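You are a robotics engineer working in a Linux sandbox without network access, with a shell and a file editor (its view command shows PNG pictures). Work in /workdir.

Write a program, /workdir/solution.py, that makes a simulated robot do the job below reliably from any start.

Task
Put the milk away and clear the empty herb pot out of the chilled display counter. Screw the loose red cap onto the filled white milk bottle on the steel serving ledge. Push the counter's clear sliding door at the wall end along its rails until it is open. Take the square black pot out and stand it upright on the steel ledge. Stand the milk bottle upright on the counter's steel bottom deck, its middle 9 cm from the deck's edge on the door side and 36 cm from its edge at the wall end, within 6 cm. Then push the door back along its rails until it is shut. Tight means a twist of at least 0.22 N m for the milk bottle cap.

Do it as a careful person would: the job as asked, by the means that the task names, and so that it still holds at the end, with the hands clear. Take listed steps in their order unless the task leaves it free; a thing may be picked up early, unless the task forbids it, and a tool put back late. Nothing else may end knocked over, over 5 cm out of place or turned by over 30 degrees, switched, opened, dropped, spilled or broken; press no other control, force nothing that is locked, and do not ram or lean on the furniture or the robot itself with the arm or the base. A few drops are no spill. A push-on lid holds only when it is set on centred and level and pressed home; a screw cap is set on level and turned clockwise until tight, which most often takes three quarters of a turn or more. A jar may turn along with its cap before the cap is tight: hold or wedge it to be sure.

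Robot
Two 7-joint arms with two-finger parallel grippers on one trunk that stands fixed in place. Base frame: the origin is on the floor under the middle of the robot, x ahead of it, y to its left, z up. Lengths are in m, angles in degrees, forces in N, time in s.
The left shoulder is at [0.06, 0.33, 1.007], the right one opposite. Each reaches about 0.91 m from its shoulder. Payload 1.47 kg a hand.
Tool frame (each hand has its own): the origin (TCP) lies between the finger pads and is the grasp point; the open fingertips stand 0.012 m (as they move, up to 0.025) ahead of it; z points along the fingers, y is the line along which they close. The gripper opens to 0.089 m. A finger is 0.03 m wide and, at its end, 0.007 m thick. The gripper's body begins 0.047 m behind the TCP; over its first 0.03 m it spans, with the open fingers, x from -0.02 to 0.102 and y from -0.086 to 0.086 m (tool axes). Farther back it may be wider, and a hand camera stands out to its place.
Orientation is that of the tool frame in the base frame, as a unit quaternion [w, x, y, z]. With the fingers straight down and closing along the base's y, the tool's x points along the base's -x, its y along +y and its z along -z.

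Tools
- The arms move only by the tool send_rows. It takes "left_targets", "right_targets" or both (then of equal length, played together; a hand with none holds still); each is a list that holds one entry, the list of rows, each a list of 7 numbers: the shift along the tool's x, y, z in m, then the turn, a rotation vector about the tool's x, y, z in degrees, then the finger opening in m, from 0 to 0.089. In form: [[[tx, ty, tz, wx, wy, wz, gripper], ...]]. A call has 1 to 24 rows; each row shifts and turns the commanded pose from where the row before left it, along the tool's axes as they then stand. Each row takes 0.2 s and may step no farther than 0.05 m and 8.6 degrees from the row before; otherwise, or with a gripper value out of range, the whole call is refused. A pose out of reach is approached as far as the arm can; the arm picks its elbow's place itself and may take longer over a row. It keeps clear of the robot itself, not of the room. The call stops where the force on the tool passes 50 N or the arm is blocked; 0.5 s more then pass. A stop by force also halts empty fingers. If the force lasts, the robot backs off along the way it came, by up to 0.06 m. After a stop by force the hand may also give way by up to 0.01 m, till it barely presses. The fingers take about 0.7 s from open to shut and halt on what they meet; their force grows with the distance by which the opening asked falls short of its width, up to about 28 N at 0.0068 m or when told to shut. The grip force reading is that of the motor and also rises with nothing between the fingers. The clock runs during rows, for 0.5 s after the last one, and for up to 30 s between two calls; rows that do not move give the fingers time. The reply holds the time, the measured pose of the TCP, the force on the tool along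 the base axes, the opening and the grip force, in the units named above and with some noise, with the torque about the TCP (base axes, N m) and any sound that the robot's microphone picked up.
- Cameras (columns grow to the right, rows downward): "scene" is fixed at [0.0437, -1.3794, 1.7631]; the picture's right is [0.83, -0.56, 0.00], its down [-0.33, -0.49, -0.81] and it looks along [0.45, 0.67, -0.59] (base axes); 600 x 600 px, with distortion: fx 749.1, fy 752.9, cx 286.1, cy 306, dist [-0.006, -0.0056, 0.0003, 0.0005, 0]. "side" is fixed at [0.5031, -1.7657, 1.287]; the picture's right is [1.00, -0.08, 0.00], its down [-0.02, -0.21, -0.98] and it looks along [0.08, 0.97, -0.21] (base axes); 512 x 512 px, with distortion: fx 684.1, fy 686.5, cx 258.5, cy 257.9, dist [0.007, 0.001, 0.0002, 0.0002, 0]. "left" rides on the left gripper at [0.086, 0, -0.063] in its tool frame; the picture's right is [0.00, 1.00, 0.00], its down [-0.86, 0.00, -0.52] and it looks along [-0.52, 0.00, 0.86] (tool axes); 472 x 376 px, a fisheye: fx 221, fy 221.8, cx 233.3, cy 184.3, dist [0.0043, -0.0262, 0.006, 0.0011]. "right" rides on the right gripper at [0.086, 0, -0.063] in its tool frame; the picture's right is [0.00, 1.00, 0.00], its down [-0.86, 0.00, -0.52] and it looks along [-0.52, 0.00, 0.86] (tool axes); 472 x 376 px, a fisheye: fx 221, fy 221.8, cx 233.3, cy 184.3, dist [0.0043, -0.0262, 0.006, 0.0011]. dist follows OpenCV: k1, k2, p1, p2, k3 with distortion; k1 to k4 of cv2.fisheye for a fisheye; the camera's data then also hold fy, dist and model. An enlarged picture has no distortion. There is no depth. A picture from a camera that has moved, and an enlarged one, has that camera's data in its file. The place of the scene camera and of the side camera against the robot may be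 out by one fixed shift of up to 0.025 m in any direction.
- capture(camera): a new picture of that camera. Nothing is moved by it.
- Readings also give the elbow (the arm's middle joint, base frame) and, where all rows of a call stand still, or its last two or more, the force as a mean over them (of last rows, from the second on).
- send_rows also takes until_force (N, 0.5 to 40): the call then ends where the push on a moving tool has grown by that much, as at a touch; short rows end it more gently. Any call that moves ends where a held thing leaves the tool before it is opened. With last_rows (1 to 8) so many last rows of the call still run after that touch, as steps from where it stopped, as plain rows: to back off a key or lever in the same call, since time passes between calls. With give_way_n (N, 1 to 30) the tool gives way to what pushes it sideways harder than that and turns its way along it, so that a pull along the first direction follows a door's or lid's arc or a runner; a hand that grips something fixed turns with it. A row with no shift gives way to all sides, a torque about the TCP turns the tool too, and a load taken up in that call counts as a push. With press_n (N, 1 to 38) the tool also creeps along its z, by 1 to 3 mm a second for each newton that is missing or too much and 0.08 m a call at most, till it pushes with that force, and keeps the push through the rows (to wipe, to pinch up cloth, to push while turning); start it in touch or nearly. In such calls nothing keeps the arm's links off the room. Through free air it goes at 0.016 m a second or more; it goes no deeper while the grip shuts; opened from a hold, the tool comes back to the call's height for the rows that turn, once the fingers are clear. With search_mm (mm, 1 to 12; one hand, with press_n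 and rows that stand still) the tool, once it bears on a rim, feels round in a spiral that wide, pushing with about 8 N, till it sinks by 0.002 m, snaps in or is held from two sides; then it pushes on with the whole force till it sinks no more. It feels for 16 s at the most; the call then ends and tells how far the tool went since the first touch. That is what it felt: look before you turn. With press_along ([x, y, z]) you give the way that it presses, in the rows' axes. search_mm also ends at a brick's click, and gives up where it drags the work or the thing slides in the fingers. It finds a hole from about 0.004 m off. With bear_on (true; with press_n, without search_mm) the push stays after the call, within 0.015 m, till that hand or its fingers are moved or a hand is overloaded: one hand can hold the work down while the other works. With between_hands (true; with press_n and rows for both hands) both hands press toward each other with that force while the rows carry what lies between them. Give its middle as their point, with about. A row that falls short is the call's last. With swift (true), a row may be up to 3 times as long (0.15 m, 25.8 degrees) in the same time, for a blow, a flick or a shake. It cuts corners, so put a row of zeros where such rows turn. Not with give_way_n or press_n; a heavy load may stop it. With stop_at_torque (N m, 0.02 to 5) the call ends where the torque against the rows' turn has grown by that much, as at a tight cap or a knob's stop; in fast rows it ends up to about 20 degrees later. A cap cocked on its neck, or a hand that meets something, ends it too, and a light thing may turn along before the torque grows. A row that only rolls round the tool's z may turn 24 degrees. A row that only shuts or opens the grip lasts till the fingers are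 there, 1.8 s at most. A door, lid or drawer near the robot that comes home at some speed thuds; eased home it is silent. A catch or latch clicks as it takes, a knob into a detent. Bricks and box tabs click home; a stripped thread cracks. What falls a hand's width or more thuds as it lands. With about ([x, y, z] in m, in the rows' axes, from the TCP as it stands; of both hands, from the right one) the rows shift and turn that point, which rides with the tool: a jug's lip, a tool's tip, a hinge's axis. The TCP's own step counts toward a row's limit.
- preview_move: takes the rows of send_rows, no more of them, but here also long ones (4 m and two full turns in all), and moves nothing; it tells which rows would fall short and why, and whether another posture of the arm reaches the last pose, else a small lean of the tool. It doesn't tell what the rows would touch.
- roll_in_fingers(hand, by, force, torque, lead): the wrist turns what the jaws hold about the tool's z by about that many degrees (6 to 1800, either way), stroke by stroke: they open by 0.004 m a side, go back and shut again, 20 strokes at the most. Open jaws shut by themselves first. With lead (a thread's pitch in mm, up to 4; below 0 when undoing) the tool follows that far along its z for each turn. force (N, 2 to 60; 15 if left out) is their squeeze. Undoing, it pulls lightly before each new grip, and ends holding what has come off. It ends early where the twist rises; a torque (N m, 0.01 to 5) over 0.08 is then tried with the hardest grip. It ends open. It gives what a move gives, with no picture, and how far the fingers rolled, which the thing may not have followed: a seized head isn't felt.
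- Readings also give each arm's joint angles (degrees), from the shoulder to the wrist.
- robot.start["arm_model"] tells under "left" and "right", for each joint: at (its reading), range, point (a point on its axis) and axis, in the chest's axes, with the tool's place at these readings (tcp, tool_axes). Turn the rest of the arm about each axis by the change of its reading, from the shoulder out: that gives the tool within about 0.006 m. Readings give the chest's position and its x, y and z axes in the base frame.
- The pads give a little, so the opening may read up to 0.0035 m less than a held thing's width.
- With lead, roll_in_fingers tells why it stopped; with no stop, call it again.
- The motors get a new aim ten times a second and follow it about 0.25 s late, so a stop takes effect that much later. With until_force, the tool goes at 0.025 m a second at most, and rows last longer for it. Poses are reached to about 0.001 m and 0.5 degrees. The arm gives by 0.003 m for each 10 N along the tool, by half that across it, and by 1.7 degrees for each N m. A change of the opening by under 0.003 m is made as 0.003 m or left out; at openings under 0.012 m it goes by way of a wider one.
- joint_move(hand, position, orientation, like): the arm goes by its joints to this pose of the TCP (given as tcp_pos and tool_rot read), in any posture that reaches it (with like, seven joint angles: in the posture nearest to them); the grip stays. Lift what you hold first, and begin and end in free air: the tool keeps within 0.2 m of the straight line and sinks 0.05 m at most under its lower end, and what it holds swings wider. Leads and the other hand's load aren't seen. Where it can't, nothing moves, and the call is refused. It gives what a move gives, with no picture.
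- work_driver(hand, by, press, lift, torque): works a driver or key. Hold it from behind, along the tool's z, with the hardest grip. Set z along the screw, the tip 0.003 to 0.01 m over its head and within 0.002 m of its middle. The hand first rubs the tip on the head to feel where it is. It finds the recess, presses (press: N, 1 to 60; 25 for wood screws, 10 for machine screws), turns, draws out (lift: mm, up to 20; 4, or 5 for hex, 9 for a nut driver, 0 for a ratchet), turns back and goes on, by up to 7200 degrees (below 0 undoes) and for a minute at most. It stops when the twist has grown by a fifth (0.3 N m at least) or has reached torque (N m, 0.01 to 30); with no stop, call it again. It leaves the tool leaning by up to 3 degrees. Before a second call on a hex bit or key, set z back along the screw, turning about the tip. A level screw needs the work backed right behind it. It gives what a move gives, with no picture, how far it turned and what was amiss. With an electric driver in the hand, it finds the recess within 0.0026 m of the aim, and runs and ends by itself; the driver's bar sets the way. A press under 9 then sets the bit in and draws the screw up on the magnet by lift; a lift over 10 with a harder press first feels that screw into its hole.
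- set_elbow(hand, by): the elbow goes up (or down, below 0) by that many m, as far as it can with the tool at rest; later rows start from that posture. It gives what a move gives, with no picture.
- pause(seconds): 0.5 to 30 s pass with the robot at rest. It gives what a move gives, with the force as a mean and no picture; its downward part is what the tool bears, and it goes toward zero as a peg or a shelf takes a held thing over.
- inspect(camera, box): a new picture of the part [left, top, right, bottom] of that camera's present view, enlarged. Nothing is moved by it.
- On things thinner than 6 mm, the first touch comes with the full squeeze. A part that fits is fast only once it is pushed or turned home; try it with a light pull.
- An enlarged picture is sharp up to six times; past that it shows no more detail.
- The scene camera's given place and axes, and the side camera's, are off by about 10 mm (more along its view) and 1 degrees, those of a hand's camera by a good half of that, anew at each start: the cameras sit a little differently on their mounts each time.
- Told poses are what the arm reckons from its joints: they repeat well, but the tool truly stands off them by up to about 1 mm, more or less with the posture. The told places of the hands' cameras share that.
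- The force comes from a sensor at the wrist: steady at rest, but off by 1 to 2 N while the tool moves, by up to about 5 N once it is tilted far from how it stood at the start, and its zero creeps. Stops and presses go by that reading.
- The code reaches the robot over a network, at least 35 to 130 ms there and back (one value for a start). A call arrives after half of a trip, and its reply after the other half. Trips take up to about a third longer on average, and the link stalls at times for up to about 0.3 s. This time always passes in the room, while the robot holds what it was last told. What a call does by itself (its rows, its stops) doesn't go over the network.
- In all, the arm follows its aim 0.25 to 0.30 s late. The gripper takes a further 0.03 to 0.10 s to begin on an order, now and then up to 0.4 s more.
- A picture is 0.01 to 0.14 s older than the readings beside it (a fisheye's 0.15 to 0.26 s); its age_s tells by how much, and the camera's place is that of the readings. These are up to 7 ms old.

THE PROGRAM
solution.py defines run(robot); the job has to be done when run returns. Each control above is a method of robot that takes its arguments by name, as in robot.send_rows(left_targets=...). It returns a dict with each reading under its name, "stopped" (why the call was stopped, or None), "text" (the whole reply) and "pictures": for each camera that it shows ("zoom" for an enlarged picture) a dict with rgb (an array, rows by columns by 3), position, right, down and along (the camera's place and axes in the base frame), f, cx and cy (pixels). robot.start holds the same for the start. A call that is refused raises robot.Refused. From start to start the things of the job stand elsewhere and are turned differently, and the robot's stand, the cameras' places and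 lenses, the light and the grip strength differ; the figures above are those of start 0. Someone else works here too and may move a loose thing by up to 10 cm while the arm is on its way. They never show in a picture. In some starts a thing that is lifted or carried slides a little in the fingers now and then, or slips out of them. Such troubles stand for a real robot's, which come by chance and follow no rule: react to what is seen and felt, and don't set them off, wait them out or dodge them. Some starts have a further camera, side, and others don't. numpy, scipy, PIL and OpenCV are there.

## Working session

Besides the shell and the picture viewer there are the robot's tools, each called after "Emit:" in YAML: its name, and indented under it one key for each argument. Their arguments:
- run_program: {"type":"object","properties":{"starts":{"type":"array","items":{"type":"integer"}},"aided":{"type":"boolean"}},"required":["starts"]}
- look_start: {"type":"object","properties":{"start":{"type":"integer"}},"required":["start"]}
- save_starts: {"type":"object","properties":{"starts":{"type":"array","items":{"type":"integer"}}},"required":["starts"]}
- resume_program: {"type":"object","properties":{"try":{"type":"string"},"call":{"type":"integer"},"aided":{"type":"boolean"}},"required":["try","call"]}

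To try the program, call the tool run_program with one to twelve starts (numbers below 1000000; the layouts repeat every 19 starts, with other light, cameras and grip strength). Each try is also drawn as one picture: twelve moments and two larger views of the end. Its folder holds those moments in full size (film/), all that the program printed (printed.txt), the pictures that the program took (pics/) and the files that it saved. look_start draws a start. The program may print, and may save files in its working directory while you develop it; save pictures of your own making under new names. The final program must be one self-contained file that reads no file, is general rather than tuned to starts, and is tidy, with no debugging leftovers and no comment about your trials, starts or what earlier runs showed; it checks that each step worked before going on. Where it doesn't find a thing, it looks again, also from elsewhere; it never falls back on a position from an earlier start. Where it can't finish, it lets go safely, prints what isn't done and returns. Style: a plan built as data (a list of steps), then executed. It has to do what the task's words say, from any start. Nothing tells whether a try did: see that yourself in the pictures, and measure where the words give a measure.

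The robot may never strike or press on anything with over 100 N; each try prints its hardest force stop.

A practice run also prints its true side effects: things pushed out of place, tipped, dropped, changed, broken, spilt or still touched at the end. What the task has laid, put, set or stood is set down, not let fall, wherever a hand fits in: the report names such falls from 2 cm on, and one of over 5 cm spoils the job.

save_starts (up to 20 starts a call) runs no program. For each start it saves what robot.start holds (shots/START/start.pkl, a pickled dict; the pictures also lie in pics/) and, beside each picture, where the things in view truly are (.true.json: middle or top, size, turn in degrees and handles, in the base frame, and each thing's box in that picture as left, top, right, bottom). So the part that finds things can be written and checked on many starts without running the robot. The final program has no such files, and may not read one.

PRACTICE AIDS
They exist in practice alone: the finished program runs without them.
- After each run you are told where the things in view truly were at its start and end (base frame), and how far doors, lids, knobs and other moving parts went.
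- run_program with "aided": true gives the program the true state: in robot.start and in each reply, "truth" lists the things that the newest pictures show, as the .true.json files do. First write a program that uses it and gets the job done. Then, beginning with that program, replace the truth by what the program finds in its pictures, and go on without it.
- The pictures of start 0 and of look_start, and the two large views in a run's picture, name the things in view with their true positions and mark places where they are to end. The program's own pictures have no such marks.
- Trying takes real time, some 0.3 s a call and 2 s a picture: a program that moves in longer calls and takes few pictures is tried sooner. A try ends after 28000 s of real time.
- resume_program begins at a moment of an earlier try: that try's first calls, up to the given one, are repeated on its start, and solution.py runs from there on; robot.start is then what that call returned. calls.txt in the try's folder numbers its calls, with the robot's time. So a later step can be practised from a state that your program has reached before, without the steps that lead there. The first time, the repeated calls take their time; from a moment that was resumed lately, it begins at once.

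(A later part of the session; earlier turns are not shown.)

View /workdir/pics/v.png

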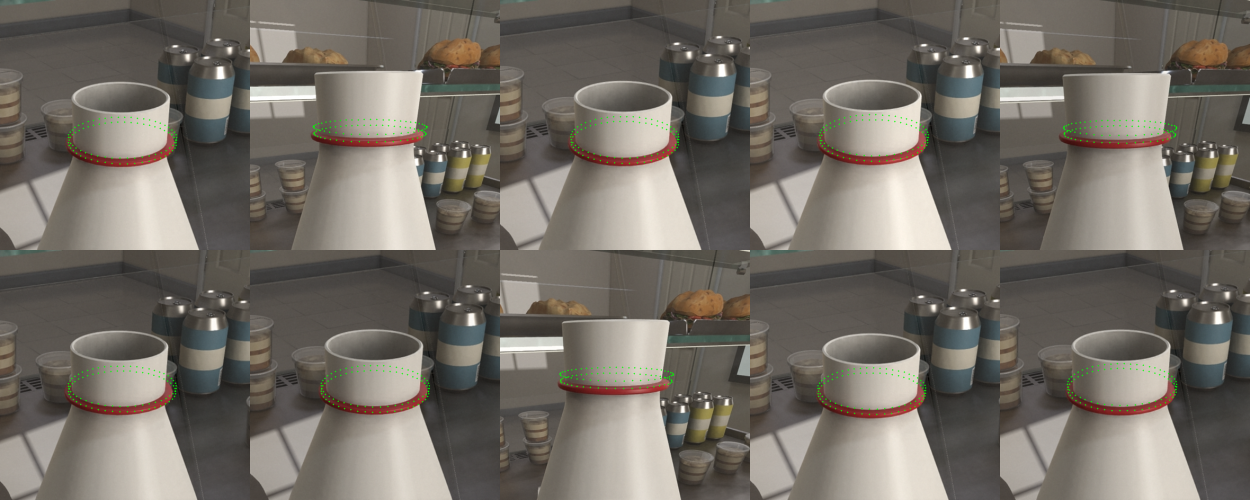

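```bash
cd /workdir; ls; wc -l dev/src/*.py; cat dev/src/a_head.py dev/src/a_log.py dev/src/b_view.py
```

```text
dev
pics
runs
shots
solution.py
start0
  113 dev/src/a_head.py
   39 dev/src/a_log.py
   70 dev/src/b_view.py
  264 dev/src/c_find.py
   49 dev/src/d_arm.py
  168 dev/src/e_room.py
   84 dev/src/f_plan.py
  113 dev/src/g_body.py
  155 dev/src/h_routes.py
  275 dev/src/i_job.py
  266 dev/src/j_steps.py
 1596 total
"""Cap the milk, take the herb pot out of the display counter and put the milk in.

The job is the list PLAN at the end of this file. Everything is located with the
two hand cameras, and every arm motion is first tried on a model of the arms and
the counter. Lengths are in metres; named angles are in degrees.
"""
import copy
import itertools
import math
from collections import namedtuple

import cv2
import numpy as np
from scipy.ndimage import map_coordinates, maximum_filter
from scipy.optimize import least_squares, minimize
from scipy.sparse.csgraph import dijkstra
from scipy.spatial.transform import Rotation

HANDS = ("left", "right")
OTHER = {"left": "right", "right": "left"}
UP = np.array([0.0, 0.0, 1.0])
WIDE_OPEN = 0.089

# The counter's build, in its own frame: the origin lies on the floor under the
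# ledge's front corner at the wall end, x runs into the counter, y toward the wall.
LEDGE_TOP, LEDGE_DEPTH, LEDGE_LENGTH, LEDGE_MIDDLE = 0.71, 0.14, 1.27, 0.065
RAIL_TOP, RAIL_BACK = 0.728, 0.17
DECK_TOP, DECK_FRONT, DECK_END = 0.68, 0.22, -0.045
SHELF_EDGES = ((0.320, 0.931), (0.396, 1.070))
DOOR_SLANT, DOOR_TRAVEL = 26.6, 0.54
DOOR_OUT = np.array([-math.cos(math.radians(DOOR_SLANT)), 0.0, math.sin(math.radians(DOOR_SLANT))])
DOOR_UP = np.array([DOOR_OUT[2], 0.0, -DOOR_OUT[0]])
DOOR_MIDDLE, DOOR_HALF_WIDTH = np.array([0.284, -0.322, 0.964]), 0.32
HANDLE_SHUT, HANDLE_THICKNESS = np.array([0.236, -0.055, 0.941]), 0.011
MILK_GOAL = np.array([DECK_FRONT + 0.09, DECK_END - 0.36])

# The loose things; heights count from a thing's foot.
CAP_RADIUS, CAP_HEIGHT = 0.021, 0.016
BOTTLE_RADIUS, BOTTLE_HEIGHT = 0.039, 0.23
COLLAR_RADIUS, COLLAR_HEIGHT = 0.0207, 0.2147
TIGHT_CAP_FOOT = 0.217
POT_HEIGHT, POT_HALF_TOP, POT_HALF_FOOT, POT_CORNER = 0.15, 0.030, 0.027, 0.008


class Trouble(Exception):
    """A step cannot be finished."""


# --------------------------------------------------------------------------- geometry

Pose = namedtuple("Pose", "p R")


def unit(v):
    return np.asarray(v, float) / np.linalg.norm(v, axis=-1, keepdims=True)


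def turn(vector):
    return Rotation.from_rotvec(vector).as_matrix()


def turn_vector(R):
    return Rotation.from_matrix(R).as_rotvec()


def spin(angle):
    return turn(math.radians(angle) * UP)


def aim(heading, pitch, camera_up=True):
    """Tool axes for fingers that point along a heading, dip by pitch and close level."""
    a, b = math.radians(heading), math.radians(pitch)
    z = np.array([math.cos(a) * math.cos(b), math.sin(a) * math.cos(b), -math.sin(b)])
    y = np.array([math.sin(a), -math.cos(a), 0.0]) * (1 if camera_up else -1)
    return np.column_stack([np.cross(y, z), y, z])


def shifted(pose, by):
    return Pose(pose.p + by, pose.R)


def backed(pose, distance):
    return Pose(pose.p - distance * pose.R[:, 2], pose.R)


def at_height(point, z):
    return np.array([point[0], point[1], z])


def between(a, b, shares):
    """Poses at these shares of the way from a to b."""
    swing = turn_vector(a.R.T @ b.R)
    return [Pose(a.p + share * (b.p - a.p), a.R @ turn(share * swing)) for share in shares]


def apart(a, b):
    """Distance and angle between two poses."""
    return np.linalg.norm(b.p - a.p), math.degrees(np.linalg.norm(turn_vector(a.R.T @ b.R)))


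class Frame:
    """An upright frame: where it stands on the floor and how it is turned."""

    def __init__(self, x, y, yaw):
        self.origin, self.yaw, self.R = np.array([x, y, 0.0]), float(yaw), spin(yaw)

    def to_base(self, local):
        return np.asarray(local, float) @ self.R.T + self.origin

    def to_local(self, points):
        return (np.asarray(points, float) - self.origin) @ self.R


import builtins as _b, re as _re
TRUTH = {}
TOFILE = True
_NAMES = {"cap": "milk bottle cap", "bottle": "milk bottle", "pot": "square herb pot"}
def _out(*a):
    if TOFILE:
        with open("log.txt", "a") as f: _b.print(*a, file=f)
def print(*a, **k):
    _out(*a)
    if not str(a[0] if a else "").startswith("Done:"): _b.print(*a, **k)
def LOG(*a):
    if a: _out("   #", *a)
def TRACE(body, control, arguments, reply):
    for t in reply.get("truth", []) or []:
        old = TRUTH.get(t["name"])
        if old and t["name"] in _NAMES.values() and np.linalg.norm(np.subtract(old["centre"], t["centre"])) > 0.008:
            LOG("TRUE", t["name"], old["centre"], "->", t["centre"], "t", reply["time"])
        TRUTH[t["name"]] = t
    if control in ("capture", "inspect"): return
    hand = arguments.get("hand") or ("left" if "left_targets" in arguments else "right")
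    opts = " ".join("%s=%s" % (k[:7], np.round(v, 2)) for k, v in arguments.items() if not k.endswith("targets") and k not in ("hand", "position", "orientation", "like"))
    n = len(arguments[hand + "_targets"][0]) if hand + "_targets" in arguments else 0
    q = np.array(reply[hand + "_joint angles"])
    more = " off-like %d" % np.abs(q - arguments["like"]).max() if "like" in arguments else ""
    odd = " | ".join(l for l in reply["text"].split("\n") if not l.startswith(("left", "right", "chest", "time")))
    odd = _re.sub(r"; the commanded pose[^|]*", "", odd).replace("the force on the tool changed by as much as was asked", "TOUCH").replace("the torque grew by the amount asked", "TORQUE").replace("stopped in ", "")
    line = "     %.1f %s %s n%d %s p%s F%s T%s w%.4f q%s%s %s" % (reply["time"], hand[0], control[:5], n, opts, reply[hand + "_tcp_pos"], reply[hand + "_ft_force"], reply[hand + "_ft_torque"], reply[hand + "_width"], q.round().astype(int).tolist(), more, odd[:260])
    _out(line.replace(", ", " "))
def CHECK(thing):
    t = TRUTH.get(_NAMES[thing.kind.name])
    return "" if t is None else "err %s" % np.round((thing.foot - t["centre"])[:2] * 1000, 1)
def KEEP(view, guess, thing, share):
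    import pickle
    t = TRUTH.get(_NAMES[thing.kind.name])
    if t is not None:
        d = dict(view.__dict__); d["rgb"] = cv2.imencode(".png", d["rgb"])[1]; d["told"] = tuple(d["told"])
        kind = [k for k in ("CAP", "OPEN_BOTTLE", "CAPPED_BOTTLE", "POT") if globals()[k] is thing.kind][0]
        with open("sights.pkl", "ab") as f: pickle.dump(dict(view=d, kind=kind, guess=(guess.foot, guess.yaw), found=(thing.foot, thing.yaw), share=share, true=t), f)
    return ()
# --------------------------------------------------------------------------- pictures

def values_at(image, pixels):
    return map_coordinates(image, [pixels[..., 1], pixels[..., 0]], order=1, mode="nearest")


class View:
    """A picture with the camera that took it."""

    def __init__(self, picture, hand=None):
        self.rgb, self.hand = np.asarray(picture["rgb"]), hand
        self.told = Pose(np.asarray(picture["position"], float),
                         np.column_stack([picture[k] for k in ("right", "down", "along")]))
        self.p, self.R = self.told
        self.focal = np.array([picture["f"], picture.get("fy", picture["f"])])
        self.centre = np.array([picture["cx"], picture["cy"]])
        self.fisheye = picture.get("model") == "fisheye"
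        self.dist = picture["dist"] if self.fisheye else None
        self.size = np.array(self.rgb.shape[1::-1])

    def mounted(self, mount):
        """This view with its camera shifted and turned on its mount."""
        view = copy.copy(self)
        view.p, view.R = self.told.p + self.told.R @ mount[:3], self.told.R @ turn(mount[3:])
        return view

    def _bend(self, angle):
        k, a2 = self.dist, angle * angle
        return 1 + a2 * (k[0] + a2 * (k[1] + a2 * (k[2] + a2 * k[3])))

    def project(self, points):
        q = (np.asarray(points, float) - self.p) @ self.R
        side = np.hypot(q[..., 0], q[..., 1]) + 1e-9
        angle = np.minimum(np.arctan2(side, q[..., 2]), 1.5)
        radius = angle * self._bend(angle) if self.fisheye else np.tan(angle)
        return q[..., :2] * (radius / side)[..., None] * self.focal + self.centre

    def scale(self, point):
        """The size of a pixel at the point."""
        return np.linalg.norm(point - self.p) / self.focal[0]

    def shows(self, pixels):
        """Which pixels lie in the picture and are not hidden by the open gripper."""
        inside = np.all((pixels > 2) & (pixels < self.size - 3), -1)
        if not self.fisheye:
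            return inside
        u, v = np.moveaxis((pixels - self.centre) / self.focal, -1, 0)
        fingers = (v > 0.12) & (np.abs(u) > 0.36) & (np.abs(u) < 0.55 + 0.8 * v)
        return inside & (np.hypot(u, v) < 1.03) & (v < 0.56) & ~fingers

    def sample(self, image, points):
        """An image's values where the points fall, and whether they show."""
        pixels = self.project(points)
        return values_at(image, pixels), self.shows(pixels)

    def colours(self, blur=0.7):
        return np.moveaxis(cv2.GaussianBlur(self.rgb.astype(np.float32), (0, 0), blur), -1, 0)

    def brightness(self, blur=0.7):
        return np.log(self.colours(blur).mean(0) + 12)

    def redness(self, blur=0.7):
        r, g, b = self.colours(blur)
        return (r - np.maximum(g, b)) / (r + np.maximum(g, b) + 20)

    def greenness(self, blur=0.7):
        r, g, b = self.colours(blur)
        return (g - r) / (g + r + 20)
```

```bash
cd /workdir; cat dev/src/c_find.py
```

```text
# --------------------------------------------------------------------------- finding things

def counter_score(views, images, poses, gap):
    """How well the ledge's bright outline and the shelves' green edges fit each pose."""
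    along = np.linspace(-LEDGE_LENGTH + 0.02, -0.02, 60)
    across = np.linspace(0.015, LEDGE_DEPTH - 0.025, 12)
    rise = np.array([0.6, 0.0, 0.8]) * (gap + 0.004)

    def line(x, y, z):
        return np.stack(np.broadcast_arrays(x, y, z), -1)

    edges = [(line(0.0, along, LEDGE_TOP), np.array([gap, 0, 0]), 1.0),
             (line(across, 0.0, LEDGE_TOP), np.array([0, -gap, 0]), 0.5),
             (line(across, -LEDGE_LENGTH, LEDGE_TOP), np.array([0, gap, 0]), 0.2)]
    angle = np.radians(poses[:, 2:3])
    cos, sin = np.cos(angle), np.sin(angle)

    def look(view, image, local):
        x, y, z = local.T
        return view.sample(image, line(poses[:, :1] + cos * x - sin * y,
                                       poses[:, 1:2] + sin * x + cos * y, z))

    score = np.zeros(len(poses))
    for view, (bright, green) in zip(views, images):
        for points, inward, weight in edges:
            (a, seen), (b, also) = (look(view, bright, points + s * inward) for s in (1, -1))
            score += weight * np.mean(np.tanh((a - b) / 0.5) * (seen & also), 1)
        for x, z in SHELF_EDGES:
            (a, seen), (b, _), (c, _) = (look(view, green, line(x, along, z) + s * rise)
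                                         for s in (0, 1, -1))
            score += 1.5 * np.mean(np.tanh((a - (b + c) / 2) / 0.15) * seen, 1)
    return score / len(views)


def refine_counter(views, frame, gaps):
    """The best counter pose near the given one, and its score."""
    pose = np.array([*frame.origin[:2], frame.yaw])
    for gap in gaps:
        images = [(v.brightness(gap * 130), v.greenness(gap * 130)) for v in views]
        simplex = pose + np.vstack([np.zeros(3), np.diag([gap, gap, gap * 80])])
        best = minimize(lambda x: -counter_score(views, images, x[None], gap)[0], pose,
                        method="Nelder-Mead",
                        options={"initial_simplex": simplex, "xatol": 2e-3, "fatol": 1e-4})
        pose = best.x
    return Frame(*pose), -best.fun


def find_counter(views):
    """Search all places and turns in front of the robot for the counter."""
    gap = 0.016
    images = [(v.brightness(2.0), v.greenness(2.0)) for v in views]
    middle = np.mean([v.p for v in views], 0)

    def poses(yaw, distance, slide):
        yaw, distance, slide = (a.ravel() for a in np.meshgrid(yaw, distance, slide))
        cos, sin = np.cos(np.radians(yaw)), np.sin(np.radians(yaw))
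        return np.column_stack([middle[0] + cos * distance - sin * slide,
                                middle[1] + sin * distance + cos * slide, yaw])

    yaws, distances = np.arange(-90, 91, 2.0), np.arange(-0.15, 0.6, 0.01)
    rough = counter_score(views, images, poses(yaws, distances, LEDGE_LENGTH / 2), gap)
    rough = rough.reshape(len(distances), len(yaws))
    peaks = np.argwhere(rough == maximum_filter(rough, 7))
    found = []
    for i, j in sorted(peaks, key=lambda k: -rough[k[0], k[1]])[:3]:
        row = poses(yaws[j], distances[i], np.arange(-0.2, 1.4, 0.006))
        best = row[np.argmax(counter_score(views, images, row, gap))]
        found.append(refine_counter(views, Frame(*best), [0.012]))
    return max(found, key=lambda f: f[1])


def hoops(levels, corner=None):
    """Vertices of level circles, or rounded squares, given as (height, half width)."""
    angle = np.radians(np.arange(3.75, 360, 7.5))
    ring = np.column_stack([np.cos(angle), np.sin(angle)])
    return np.vstack([
        np.column_stack([ring * half if corner is None else ring * corner + np.sign(ring) * (half - corner),
                         np.full(len(ring), height)])
        for height, half in levels])


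def red_tone(view, blur):
    return view.redness(blur) / 0.25


def white_tone(view, blur):
    return view.brightness(blur) / 0.6


def black_tone(view, blur):
    return -white_tone(view, blur)


# A mark says that a tone is stronger at one (radius, height) of a thing than at another,
# at these angles round its axis; 0 is the side away from the camera.
Mark = namedtuple("Mark", "tone angles stronger weaker")
NEAR, FAR, SIDES = (120, 150, 180, 210, 240), (-60, -30, 0, 30, 60), (-90, 90)

# marks: what the thing is spotted by. vertices: the part whose outline is measured.
# share: how much of this outline has to show.
Kind = namedtuple("Kind", "name marks vertices share")

COLLAR = [(COLLAR_HEIGHT - 0.001, COLLAR_RADIUS), (COLLAR_HEIGHT + 0.001, COLLAR_RADIUS)]
CAP_LEVELS = [(0.001, CAP_RADIUS), (CAP_HEIGHT - 0.001, CAP_RADIUS), (CAP_HEIGHT, CAP_RADIUS - 0.001)]
SCREWED_CAP_LEVELS = [(height + TIGHT_CAP_FOOT, radius) for height, radius in CAP_LEVELS]

CAP = Kind("cap", [Mark(red_tone, NEAR, (0.016, 0.008), (0.030, 0.0)),
                   Mark(red_tone, FAR, (0.014, 0.016), (0.030, 0.016)),
                   Mark(red_tone, SIDES, (0.016, 0.012), (0.028, 0.012))],
           hoops(CAP_LEVELS), 0.65)
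OPEN_BOTTLE = Kind("bottle", [Mark(red_tone, NEAR, (0.020, 0.215), (0.024, 0.205)),
                              Mark(red_tone, NEAR, (0.020, 0.215), (0.016, 0.228)),
                              Mark(white_tone, NEAR, (0.029, 0.185), (0.004, 0.230))],
                   hoops(COLLAR), 0.35)
CAPPED_BOTTLE = Kind("bottle", [Mark(red_tone, NEAR, (0.018, 0.224), (0.026, 0.2)),
                                Mark(red_tone, FAR, (0.014, 0.229), (0.028, 0.24)),
                                Mark(red_tone, SIDES, (0.016, 0.226), (0.028, 0.226)),
                                Mark(white_tone, NEAR, (0.029, 0.185), (0.016, 0.226))],
                     hoops(COLLAR + SCREWED_CAP_LEVELS), 0.6)
POT = Kind("pot", [Mark(black_tone, (-90,), (0.022, height), (0.044, height)) for height in (0.03, 0.12)]
           + [Mark(black_tone, (90,), (0.022, height), (0.044, height)) for height in (0.03, 0.12)]
           + [Mark(black_tone, (160, 180, 200), (0.02, 0.005), (0.046, 0.0)),
              Mark(black_tone, (-20, 0, 20), (0.018, 0.145), (0.046, 0.155))],
           hoops([(0.0, POT_HALF_FOOT), (POT_HEIGHT, POT_HALF_TOP)], POT_CORNER), 0.42)
POT_OPENING = hoops([(POT_HEIGHT, POT_HALF_TOP - 0.0025)], POT_CORNER - 0.002)

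# A thing as last seen: the middle of its foot and its turn about the upright.
Thing = namedtuple("Thing", "kind foot yaw")


def vertices(thing):
    return thing.kind.vertices @ spin(thing.yaw).T + thing.foot


def spot(view, kind, feet):
    """The places, of a grid of feet, where the marks of the thing show well: (score, thing)."""
    images = {tone: tone(view, 0.7) for tone in {mark.tone for mark in kind.marks}}
    away = np.arctan2(feet[..., 1] - view.p[1], feet[..., 0] - view.p[0])
    contrasts = []
    for mark in kind.marks:
        angle = away[..., None] + np.radians(mark.angles)
        outward = np.stack([np.cos(angle), np.sin(angle), 0 * angle], -1)
        (strong, seen), (weak, also) = (view.sample(images[mark.tone], feet[:, :, None] + r * outward + h * UP)
                                        for r, h in (mark.stronger, mark.weaker))
        contrasts.append((np.tanh(strong - weak) * (seen & also)).mean(-1))
    score = cv2.GaussianBlur(np.min(contrasts, 0) + 0.5 * np.mean(contrasts, 0), (0, 0), 0.7)
    peaks = np.argwhere((score == maximum_filter(score, 15)) & (score > 0.25))
    LOG("spot", kind.name, np.round(sorted((score[i, j] for i, j in peaks), reverse=True)[:4], 2))
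    return [(score[i, j], Thing(kind, feet[i, j], 0.0)) for i, j in peaks]


Edges = namedtuple("Edges", "pixels normals scale")
OUTLINE_POINTS = 90


def outline(view, points, count):
    """Places evenly spaced round the outline of the points, and the ways out of it in the picture."""
    pixels = view.project(points)
    hull = cv2.convexHull(pixels.astype(np.float32), returnPoints=False)[:, 0]
    following = np.roll(hull, -1)
    sides = pixels[following] - pixels[hull]
    lengths = np.linalg.norm(sides, axis=1)
    ends = np.cumsum(lengths)
    walk = (np.arange(count) + 0.5) * ends[-1] / count
    k = np.searchsorted(ends, walk)
    share = ((ends[k] - walk) / lengths[k])[:, None]
    normals = unit(sides[k] @ [[0, -1], [1, 0]])
    normals *= np.sign(np.sum(normals * (pixels[hull[k]] - pixels.mean(0)), 1))[:, None]
    return share * points[hull[k]] + (1 - share) * points[following[k]], normals


def trace(view, image, points, reach):
    """Edges in the picture that lie within reach of the outline of these points."""
    scale = view.scale(points.mean(0))
    places, normals = outline(view, points, OUTLINE_POINTS)
    base, span = view.project(places), max(reach / scale, 3) + 2
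    steps = np.arange(-span, span, 0.25)
    values = values_at(image, base[:, None] + steps[:, None] * normals[:, None])
    drop = values[:, :-16] - values[:, 16:]
    best = np.argmax(drop * (1 - 0.3 * np.abs(steps[8:-8]) / span), 1)
    rows = np.arange(OUTLINE_POINTS)
    slope = np.maximum(-np.diff(values[rows[:, None], best[:, None] + np.arange(17)]), 0) + 1e-9
    offset = steps[best] + slope @ (np.arange(16) * 0.25 + 0.125) / slope.sum(1)
    pixels = base + offset[:, None] * normals
    keep = (drop[rows, best] > 0.3) & view.shows(pixels)
    return Edges(pixels[keep], normals[keep], scale)


def misfit(view, points, edges):
    """How far, in millimetres, each edge lies outside the outline of these points."""
    support = (view.project(points) @ edges.normals.T).max(0)
    return (np.sum(edges.pixels * edges.normals, 1) - support) * edges.scale * 1000


def measure_red(view, guess, reach, free_height):
    """Fit a cap or collar to its red outline; gives the thing, its edges and the share that fits."""
    image, points = red_tone(view, 1.0), vertices(guess)
    free = np.eye(3)[:2 + free_height]
    x = np.zeros(len(free))
    for span in (reach, reach / 2, reach / 4, 0.003, 0.002):
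        edges = trace(view, image, points + x @ free, span)
        if len(edges.pixels) < 12:
            return guess, edges, 0.0
        x = least_squares(lambda y: misfit(view, points + y @ free, edges), x, loss="cauchy",
                          f_scale=span * 200, x_scale="jac", max_nfev=15).x
    good = np.abs(misfit(view, points + x @ free, edges)) < max(0.8, 1500 * edges.scale)
    return (guess._replace(foot=guess.foot + x @ free),
            Edges(edges.pixels[good], edges.normals[good], edges.scale), good.sum() / OUTLINE_POINTS)


def measure_pot(view, guess, reach):
    """Fit the pot to its dark outline and its dark opening; gives it and the share that fits."""
    def fit(shifts, yaw, gap, image):
        parts = [outline(view, shape @ spin(yaw).T + guess.foot, count)
                 for shape, count in ((POT.vertices, 60), (POT_OPENING, 36))]
        places, normals = (np.vstack(part) for part in zip(*parts))
        pixels = view.project(places + np.pad(shifts, ((0, 0), (0, 1)))[:, None])
        step = normals * max(1.0, gap / view.scale(guess.foot))
        contrast = np.tanh((values_at(image, pixels - step) - values_at(image, pixels + step)) / 0.4)
        return (contrast * view.shows(pixels)).mean(1)

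    steps = np.arange(-reach, reach + 0.001, 0.002)
    shifts, image = np.array(list(itertools.product(steps, steps))), black_tone(view, 1.5)
    scores = np.array([fit(shifts, yaw, 0.002, image) for yaw in range(0, 90, 6)])
    turns, best = np.unravel_index(scores.argmax(), scores.shape)
    start, image = np.array([*shifts[best] * 1000, turns * 6.0]), black_tone(view, 1.0)
    found = minimize(lambda x: -fit(x[None, :2] / 1000, x[2], 0.0012, image)[0], start, method="Nelder-Mead",
                     options={"initial_simplex": start + np.vstack([np.zeros(3), np.diag([1, 1, 3])]),
                              "xatol": 0.1, "fatol": 1e-3})
    return Thing(POT, guess.foot + [*found.x[:2] / 1000, 0.0], found.x[2]), -found.fun


def calibrate(sightings, mounts):
    """The cameras' mounts that make the sightings (view, thing, edges) agree, and the things as last seen."""
    places, numbered, latest = [], [], {}
    for view, thing, edges in sightings:
        name = thing.kind.name
        if name not in latest or np.linalg.norm(places[latest[name]].foot - thing.foot) > 0.035:
            latest[name] = len(places)
            places.append(thing)
        numbered.append((view, latest[name], edges))
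    likely = np.tile(np.repeat([0.006, 0.012], 3), 2)

    def placed(x, number):
        return places[number]._replace(foot=places[number].foot + [*x[12 + 2 * number:14 + 2 * number], 0.0])

    def errors(x):
        return [misfit(view.mounted(x[:6] if view.hand == "left" else x[6:12]), vertices(placed(x, number)), edges)
                for view, number, edges in numbered]

    def residuals(x):
        return np.concatenate([e / math.sqrt(len(e) / 4) for e in errors(x)] + [0.4 * x[:12] / likely])

    x = np.concatenate([mounts["left"], mounts["right"], np.zeros(2 * len(places))])
    while all(sum(view.hand == hand for view, _, _ in numbered) >= 3 for hand in HANDS):
        x = least_squares(residuals, x, x_scale=0.01).x
        spread = [np.sqrt(np.mean(e * e)) for e in errors(x)]
        LOG("calibration", np.round(spread, 2))
        if max(spread) < 1.2:
            return {"left": x[:6], "right": x[6:12]}, {name: placed(x, number) for name, number in latest.items()}
        del numbered[np.argmax(spread)]
    raise Trouble("the pictures of the cap and the bottle do not agree")
```

```bash
cd /workdir; cat dev/src/d_arm.py dev/src/e_room.py dev/src/f_plan.py dev/src/g_body.py
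```

```text
# --------------------------------------------------------------------------- arms

class Arm:
    """One arm's kinematics, for many postures (rows of joint angles in radians) at once."""

    USEFUL = np.radians([[-160, -95, -160, 34, -168, -88, -168], [160, 95, 160, 163, 168, 122, 168]])

    def __init__(self, model, chest):
        self.rest = np.radians(model["at"])
        limits = np.radians(model["range"]).T
        self.low, self.high = np.maximum(limits[0], self.USEFUL[0]), np.minimum(limits[1], self.USEFUL[1])
        self.points = np.array(model["point"]) @ chest.R.T + chest.p
        self.axes = unit(np.array(model["axis"]) @ chest.R.T)
        self.cross = np.cross(np.eye(3), self.axes[:, None])
        self.tool = Pose(chest.R @ model["tcp"] + chest.p,
                         chest.R @ Rotation.from_matrix(np.array(model["tool_axes"]).T).as_matrix())
        self.shoulder = self.points[0]

    def forward(self, postures):
        """Tool poses, and the joints' points and axes."""
        count = len(postures)
        R, t = np.tile(np.eye(3), (count, 1, 1)), np.zeros((count, 3))
        points, axes = np.empty((2, count, 7, 3))
        for i, K in enumerate(self.cross):
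            points[:, i], axes[:, i] = R @ self.points[i] + t, R @ self.axes[i]
            angle = (postures[:, i] - self.rest[i])[:, None, None]
            R = R @ (np.eye(3) + np.sin(angle) * K + (1 - np.cos(angle)) * (K @ K))
            t = points[:, i] - R @ self.points[i]
        return Pose(R @ self.tool.p + t, R @ self.tool.R), points, axes

    def solve(self, targets, postures, rounds=8, pull=0.0):
        """Postures near the given ones that reach the targets, and which of them do."""
        middle = (self.low + self.high) / 2
        for i in range(rounds + 1):
            tool, points, axes = self.forward(postures)
            error = np.hstack([targets.p - tool.p,
                               0.3 * turn_vector(targets.R @ tool.R.transpose(0, 2, 1))])
            reached = np.linalg.norm(error, axis=1) < 1e-3
            if i == rounds or (reached.all() and not pull):
                return postures, reached
            J = np.concatenate([np.cross(axes, tool.p[:, None] - points), 0.3 * axes], 2).transpose(0, 2, 1)
            drift = pull * (i < rounds - 6) * ((middle - postures) / (self.high - middle)) ** 5
            error = error - (J @ drift[..., None])[..., 0]
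            step = drift + (J.transpose(0, 2, 1) @ np.linalg.solve(
                J @ J.transpose(0, 2, 1) + 2e-4 * np.eye(6), error[..., None]))[..., 0]
            step /= np.maximum(1, np.abs(step).max(1, keepdims=True) / 0.4)
            postures = np.clip(postures + step, self.low, self.high)


# --------------------------------------------------------------------------- keeping clear

# A box with rounded edges; with two of its half sizes zero it is a rod.
Solid = namedtuple("Solid", "centre R half radius")


def block(x, y, z):
    low, high = np.array([x, y, z], float).T
    return Solid((low + high) / 2, np.eye(3), (high - low) / 2, 0.0)


def rod(a, b, radius):
    a, b = np.asarray(a, float), np.asarray(b, float)
    axes = np.linalg.svd([b - a])[2].T
    return Solid((a + b) / 2, axes, np.array([np.linalg.norm(b - a) / 2, 0.0, 0.0]), radius)


def slanted(centre, half, radius=0.0):
    """A solid whose sizes count out of the door, along it and up it."""
    return Solid(centre, np.column_stack([DOOR_OUT, [0, 1, 0], DOOR_UP]), np.array(half), radius)


def gaps(points, solids):
    """Each point's distance from the nearest solid."""
    nearest = np.full(points.shape[:-1], np.inf)
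    for centre, R, half, radius in solids:
        outside = np.maximum(np.abs((points - centre) @ R) - half, 0)
        nearest = np.minimum(nearest, np.sqrt(np.einsum("...i,...i", outside, outside)) - radius)
    return nearest


WHOLE_LENGTH = (-LEDGE_LENGTH, 0.0)
LEDGE = block((0.0, RAIL_BACK), WHOLE_LENGTH, (0.0, LEDGE_TOP))
RAIL = block((LEDGE_DEPTH, RAIL_BACK), WHOLE_LENGTH, (0.0, RAIL_TOP))
DECK = block((0.0, 1.0), WHOLE_LENGTH, (0.0, DECK_TOP))
FITTINGS = [
    block((0.32, 1.0), WHOLE_LENGTH, (0.926, 1.0)),                         # lower shelf and trays
    block((0.385, 1.0), WHOLE_LENGTH, (0.915, 1.25)),                       # lamp and upper shelf
    block((0.33, 1.0), (-LEDGE_LENGTH, 0.03), (1.19, 1.32)),                # glass top
    block((0.55, 1.0), WHOLE_LENGTH, (0.0, 0.9)),                           # goods at the back
    rod((0.52, -0.115, 0.6), (0.52, -0.115, 0.75), 0.055),                  # steel tin
    rod((0.189, -0.023, 0.699), (0.522, -0.023, 1.2), 0.006),               # post
    slanted(DOOR_MIDDLE * [1, 0, 1] - 0.2 * DOOR_OUT, (0.22, 0.004, 0.3)),  # end pane
    slanted(DOOR_MIDDLE + 0.0156 * DOOR_OUT - [0, 0.627, 0], (0.003, DOOR_HALF_WIDTH, 0.3)),  # other door
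    slanted(HANDLE_SHUT - [0, 1.16, 0], (0.02, 0.0, 0.05), 0.01),           # its handle
    block((-0.06, 1.0), (0.135, 0.7), (0.0, 0.78)),                         # side table
    block((-0.03, 1.0), (0.22, 0.7), (0.0, 1.1)),                           # what stands on it
    block((-2.0, 1.0), (0.58, 1.0), (0.0, 2.5)),                            # wall
]
PLATFORM = block((-0.4, 0.19), (-0.5, 0.5), (0.0, 0.745))


def thing_solids(thing):
    foot = thing.foot
    if thing.kind.name == "pot":
        half = np.array([POT_HALF_TOP, POT_HALF_TOP, POT_HEIGHT / 2]) - POT_CORNER
        return [Solid(foot + POT_HEIGHT / 2 * UP, spin(thing.yaw), half, POT_CORNER)]
    if thing.kind.name == "cap":
        return [rod(foot - 0.01 * UP, foot, CAP_RADIUS + 0.003)]
    return [rod(foot, foot + 0.158 * UP, BOTTLE_RADIUS), rod(foot, foot + 0.22 * UP, 0.023)]


def fingertips(opening):
    """How far the fingertips stand ahead of the TCP."""
    return math.sqrt(0.055 ** 2 - (opening / 2 - 0.009) ** 2) - 0.030


def hand_rods(opening):
    """The last link, the gripper and its camera as rods in the tool's axes."""
    y, tip = opening / 2, fingertips(opening)
    rods = [((0, 0, -0.16), (0, 0, -0.26), 0.048), ((0, -0.02, -0.12), (0, 0.02, -0.12), 0.039),
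            ((0, -0.036, -0.077), (0, 0.036, -0.077), 0.027),
            ((-0.046, 0, -0.098), (-0.046, 0, -0.118), 0.021),
            ((0.04, 0, -0.13), (0.08, 0, -0.1), 0.013), ((0.094, -0.004, -0.09), (0.094, 0.004, -0.09), 0.022)]
    for side in (1, -1):
        knuckle = (0, side * (y + 0.027), tip - 0.066)
        rods += [((0, side * (y + 0.014), tip - 0.046), knuckle, 0.015),
                 (knuckle, (0, side * 0.055, -0.092), 0.016)]
        rods += [((x, side * (y + 0.0035), tip - 0.004), (x, side * (y + 0.008), tip - 0.036), 0.0055)
                 for x in (-0.011, 0.0, 0.011)]
    return rods


def arm_rods(points, axes):
    """The upper arm, elbow, forearm and wrist as rods, for each posture."""
    forearm = axes[:, 4] * np.sum((points[:, 4] - points[:, 3]) * axes[:, 4], 1, keepdims=True)
    return [((points[:, 0] + points[:, 2]) / 2, points[:, 2], 0.085),
            (points[:, 3] - 0.04 * axes[:, 3], points[:, 3] + 0.04 * axes[:, 3], 0.08),
            (points[:, 4] - forearm, points[:, 4], 0.065),
            (points[:, 4] - 0.025 * axes[:, 5], points[:, 4] + 0.025 * axes[:, 5], 0.06)]


def beads(rods):
    """Centres and radii of balls that fill the rods."""
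    centres, radii = [], []
    for a, b, radius in rods:
        a, b = np.asarray(a, float), np.asarray(b, float)
        for share in np.linspace(0, 1, 2 + int(np.linalg.norm(b - a, axis=-1).max() / (1.6 * radius))):
            centres.append(a + share * (b - a))
            radii.append(radius)
    return np.stack(centres, -2), np.array(radii)


def clearance(arm, postures, opening, solids, guided=False):
    """For each posture, how far the arm and its hand stay from the solids.

    In a guided move the hand, and most of all its fingers, keep their line better than
    the arm's links do, so their distances count for more.
    """
    tool, points, axes = arm.forward(postures)
    (hand, small), (links, large) = beads(hand_rods(opening)), beads(arm_rods(points, axes))
    centres = np.concatenate([hand @ tool.R.transpose(0, 2, 1) + tool.p[:, None], links], 1)
    radii = np.concatenate([small, large])
    worth = np.select([radii < 0.01, radii < 0.05], [3.0, 1.6], 1.0) if guided else 1.0
    return ((gaps(centres, solids) - radii) * worth).min(1)


def arm_solids(arm, posture, opening):
    tool, points, axes = arm.forward(posture[None])
    return ([rod(a[0], b[0], radius) for a, b, radius in arm_rods(points, axes)]
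            + [rod(tool.R[0] @ a + tool.p[0], tool.R[0] @ b + tool.p[0], radius)
               for a, b, radius in hand_rods(opening) if radius > 0.01]
            + [rod(arm.shoulder - 0.1 * UP, arm.shoulder, 0.09)])


class Room:
    """Where the counter, its door and the loose things were last found."""

    def __init__(self, counter):
        self.counter, self.door, self.things = counter, 0.0, {}

    def handle(self, door):
        return self.counter.to_base(HANDLE_SHUT - [0, door, 0])

    def on_ledge(self, thing):
        return thing.foot[2] > (LEDGE_TOP + DECK_TOP) / 2

    def floors(self, kind):
        """Grids of the places where a thing of this kind may stand."""
        areas = [((-0.01, LEDGE_DEPTH + 0.01), (-LEDGE_LENGTH, 0.0), LEDGE_TOP)]
        if self.door > DOOR_TRAVEL / 2:
            areas.append(((RAIL_BACK + 0.02, 0.53), (-0.62, -0.02), DECK_TOP))
        return [self.counter.to_base(np.stack(np.broadcast_arrays(
            np.arange(*x, 0.0025), np.arange(*y, 0.0025)[:, None], z), -1)) for x, y, z in areas]

    def lookouts(self, kind):
        """Where to aim a camera in search of a thing: (foot, heading), the likeliest first."""
        ledge = [((LEDGE_MIDDLE, y, LEDGE_TOP), heading)
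                 for y, heading in ((-0.45, 0), (-0.2, 0), (-0.75, 0), (-0.45, 60), (-0.45, -60))]
        deck = [((0.33, y, DECK_TOP), heading) for y, heading in ((-0.27, 0), (-0.15, 25), (-0.4, -25))]
        places = ledge if self.door < DOOR_TRAVEL / 2 else deck + ledge if kind is POT else ledge + deck
        last = self.things.get(kind.name)
        return ([(last.foot, 0)] if last else []) + [(self.counter.to_base(foot), heading) for foot, heading in places]

    def solids(self, without=()):
        """All that stands in the room, but for the things and parts named."""
        slide = np.array([0.0, self.door, 0.0])
        parts = {"ledge": [LEDGE], "rail": [RAIL], "deck": [DECK], "fittings": FITTINGS,
                 "door": [slanted(DOOR_MIDDLE - slide, (0.003, DOOR_HALF_WIDTH, 0.3))],
                 "handle": [slanted(HANDLE_SHUT - slide - 0.016 * DOOR_OUT, (0.016, 0.0, 0.05), 0.006)]}
        if "bottle" not in self.things:
            parts["bottle"] = [block((0.0, LEDGE_DEPTH), WHOLE_LENGTH, (0.0, LEDGE_TOP + BOTTLE_HEIGHT + 0.01))]
        found = [s._replace(centre=self.counter.to_base(s.centre), R=self.counter.R @ s.R)
                 for name, solids in parts.items() if name not in without for s in solids]
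        return found + [s for name, thing in self.things.items() if name not in without
                        for s in thing_solids(thing)]


# --------------------------------------------------------------------------- planning motions

# keys: tool poses that are joined by straight lines. start: the posture at the first key, or
# None where the arm comes there through free air. note: what the caller wants back with it.
Route = namedtuple("Route", "hand keys opening cost start note", defaults=(0.0, None, None))
Choice = namedtuple("Choice", "route trail clearance cost")

AMPLE, FREE_AIR, LEAST = 0.035, 0.022, 0.008
COMFORT = np.radians([45, 15, 45, 15, 15, 15, 15])
JOINT_WEIGHTS = np.array([1.0, 1.0, 0.8, 0.8, 0.5, 0.5, 0.2])
SEEDS = np.radians([[20, 20, 0, 100, 0, -20, 0], [60, 40, -50, 110, -40, -40, 30],
                    [-10, 40, 50, 110, 40, -40, -30], [60, -20, -30, 100, 0, 80, -140],
                    [60, -20, -30, 100, 0, 80, 140], [60, 40, -50, 110, 130, 50, -120]])


def rehearse(arm, posture, routes, solids):
    """Try routes of one opening and one number of keys on the model; gives those that work."""
    opening = routes[0].opening
    p = np.array([[key.p for key in route.keys] for route in routes])
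    R = np.array([[key.R for key in route.keys] for route in routes])
    if routes[0].start is None:
        seeds = np.vstack([posture, SEEDS])
        which = np.repeat(np.arange(len(routes)), len(seeds))
        now, keep = arm.solve(Pose(p[which, 0], R[which, 0]), np.tile(seeds, (len(routes), 1)), 24, 0.15)
        least = clearance(arm, now, opening, solids)
        keep &= least >= FREE_AIR
    else:
        which, now = np.arange(len(routes)), np.array([route.start for route in routes])
        least, keep = np.full(len(routes), AMPLE), np.full(len(routes), True)
    trail = now[:, None]
    for k in range(p.shape[1] - 1):
        shift, swing = p[:, k + 1] - p[:, k], turn_vector(R[:, k].transpose(0, 2, 1) @ R[:, k + 1])
        count = 1 + int(np.linalg.norm([shift / 0.03, swing / 0.2], axis=2).max())
        for share in np.arange(1, count + 1) / count:
            which, trail, least = which[keep], trail[keep], least[keep]
            if not len(which):
                return []
            now, reached = arm.solve(Pose(p[which, k] + share * shift[which],
                                          R[which, k] @ turn(share * swing[which])), trail[:, -1], 4)
            least = np.minimum(least, clearance(arm, now, opening, solids, guided=True))
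            keep = reached & (least >= LEAST) & (np.abs(now - trail[:, -1]).max(1) < 0.45)
            trail = np.concatenate([trail, now[:, None]], 1)
    spare = (np.minimum(trail - arm.low, arm.high - trail) / COMFORT).min((1, 2))
    cost = (np.array([route.cost for route in routes])[which]
            + 4 * np.maximum(0, 1 - least / AMPLE) ** 2 + np.maximum(0, 1 - spare) ** 2)
    if routes[0].start is None:
        cost += 0.2 * np.linalg.norm((trail[:, 0] - posture) * JOINT_WEIGHTS, axis=1)
    return [Choice(routes[which[i]], trail[i], least[i], cost[i]) for i in np.flatnonzero(keep)]


def way_through_air(arm, start, goal, opening, solids, margin):
    """Postures that lead from start to goal by straight moves of the joints, or None."""
    ends = clearance(arm, np.array([start, goal]), opening, solids)

    def free(a, b):
        steps = np.linspace(a, b, 3 + int(np.abs((b - a) * JOINT_WEIGHTS).sum() / 0.04))
        wanted = np.minimum.reduce([end - 0.004 + margin * np.linalg.norm((steps - posture) * JOINT_WEIGHTS, axis=1)
                                    for end, posture in zip(ends, (start, goal))])
        return np.all(clearance(arm, steps, opening, solids) >= np.minimum(wanted, margin))

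    if free(start, goal):
        return [goal]
    random = np.random.default_rng(0)
    nodes = start + random.uniform(-0.1, 1.1, (600, 1)) * (goal - start)
    nodes += random.normal(size=nodes.shape) * random.uniform(0.1, 0.6, (600, 1))
    nodes = np.clip(nodes, arm.low + 0.1, arm.high - 0.1)
    nodes = np.vstack([start, goal, nodes[clearance(arm, nodes, opening, solids) > margin + 0.01][:80]])
    lengths = np.linalg.norm((nodes[:, None] - nodes) * JOINT_WEIGHTS, axis=2) + 0.1
    tried = set()
    for _ in range(500):
        before = dijkstra(lengths, indices=0, return_predecessors=True)[1]
        if before[1] < 0:
            break
        path = [1]
        while path[0]:
            path.insert(0, before[path[0]])
        for a, b in zip(path, path[1:]):
            if (a, b) not in tried and not free(nodes[a], nodes[b]):
                lengths[a, b] = lengths[b, a] = 0
                break
            tried.add((a, b))
        else:
            return list(nodes[path[1:]])
    return None
# --------------------------------------------------------------------------- the robot

class Body:
    """The robot's controls and its latest readings."""

    def __init__(self, robot):
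        self.robot, self.readings = robot, dict(robot.start)
        chest = Pose(np.array(robot.start["chest position"]), np.array(robot.start["chest axes"]).T)
        self.arms = {hand: Arm(robot.start["arm_model"][hand], chest) for hand in HANDS}
        self.openings = {hand: WIDE_OPEN for hand in HANDS}
        self.mounts = {hand: np.zeros(6) for hand in HANDS}
        self.first_views = {hand: View(robot.start["pictures"][hand], hand) for hand in HANDS}
        self.lenses = {}
        for hand, view in self.first_views.items():
            tool = self.pose(hand)
            self.lenses[hand] = Pose((view.p - tool.p) @ tool.R, tool.R.T @ view.R)

    def call(self, control, **arguments):
        reply = getattr(self.robot, control)(**arguments)
        self.readings.update(reply)
        TRACE(self, control, arguments, reply)
        return reply

    def pose(self, hand):
        w, x, y, z = self.readings[hand + "_tool_rot"]
        return Pose(np.array(self.readings[hand + "_tcp_pos"]), Rotation.from_quat([x, y, z, w]).as_matrix())

    def posture(self, hand):
        return np.radians(self.readings[hand + "_joint angles"])

    def width(self, hand):
        return self.readings[hand + "_width"]

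    def force(self, hand):
        return np.array(self.readings[hand + "_ft_force"])

    def torque(self, hand):
        return np.array(self.readings[hand + "_ft_torque"])

    def send(self, hand, steps, **options):
        """Play steps (shift and turn) as rows; gives why they were stopped, or None."""
        rows = [[*map(float, step), float(self.openings[hand])] for step in steps]
        for calls_left in range(math.ceil(len(rows) / 24), 0, -1):
            count = math.ceil(len(rows) / calls_left)
            stopped = self.call("send_rows", **{hand + "_targets": [rows[:count]]}, **options)["stopped"]
            if stopped:
                return stopped
            rows = rows[count:]
        return None

    def follow(self, hand, poses, **options):
        poses = [self.pose(hand)] + poses
        return self.send(hand, [[*(b.p - a.p) @ a.R, *np.degrees(turn_vector(a.R.T @ b.R))]
                                for a, b in zip(poses, poses[1:])], **options)

    def glide(self, hand, keys, pace=0.035):
        """Move through the poses in straight lines, easing in and out at each."""
        for key in keys:
            distance, angle = apart(self.pose(hand), key)
            count = 2 + int(math.pi / 2 * max(distance / pace, angle / 8))
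            shares = (1 - np.cos(np.linspace(0, np.pi, count + 1)[1:])) / 2
            stopped = self.follow(hand, between(self.pose(hand), key, shares))
            if stopped:
                return stopped
        return None

    def creep(self, hand, key, force, pace=0.005):
        """Move slowly to the pose; gives whether a touch ended the move."""
        distance, angle = apart(self.pose(hand), key)
        count = 1 + int(max(distance / pace, angle / 3))
        return bool(self.follow(hand, between(self.pose(hand), key, np.arange(1, count + 1) / count),
                                until_force=force))

    def grip(self, hand, opening):
        """Drive the fingers to an opening; gives the opening that they reach."""
        self.openings[hand] = opening
        self.send(hand, np.zeros((3, 6)))
        return self.width(hand)

    def hop(self, hand, posture):
        """Go by the joints to the posture; gives whether the arm came near it."""
        tool = self.arms[hand].forward(posture[None])[0]
        x, y, z, w = Rotation.from_matrix(tool.R[0]).as_quat().tolist()
        try:
            reply = self.call("joint_move", hand=hand, position=tool.p[0].tolist(), orientation=[w, x, y, z],
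                              like=np.degrees(posture).tolist())
        except self.robot.Refused as refusal:
            LOG("refused", refusal)
            return False
        if reply["stopped"]:
            raise Trouble(f"the {hand} arm met something on its way")
        return np.abs(self.posture(hand) - posture).max() < 0.5

    def picture(self, hand):
        return View(self.call("capture", camera=hand)["pictures"][hand], hand).mounted(self.mounts[hand])

    def view_at(self, hand, tool):
        """The hand's camera as it would stand with the tool at this pose."""
        lens, view = self.lenses[hand], copy.copy(self.first_views[hand])
        view.told = Pose(tool.p + tool.R @ lens.p, tool.R @ lens.R)
        return view.mounted(self.mounts[hand])

    def zoom(self, hand, points):
        """An enlarged picture of the points, or None where the camera does not face them."""
        view = self.view_at(hand, self.pose(hand))
        pixels = view.project(points)
        if view.shows(pixels).mean() < 0.6:
            return None
        low, high = pixels.min(0), pixels.max(0)
        size = int(np.clip((high - low).max() * 1.2 + 36, 80, view.size.min()))
        left, top = np.clip((low + high - size) / 2, 0, view.size - size).astype(int).tolist()
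        reply = self.call("inspect", camera=hand, box=[left, top, left + size, top + size])
        return View(reply["pictures"]["zoom"], hand).mounted(self.mounts[hand])
```

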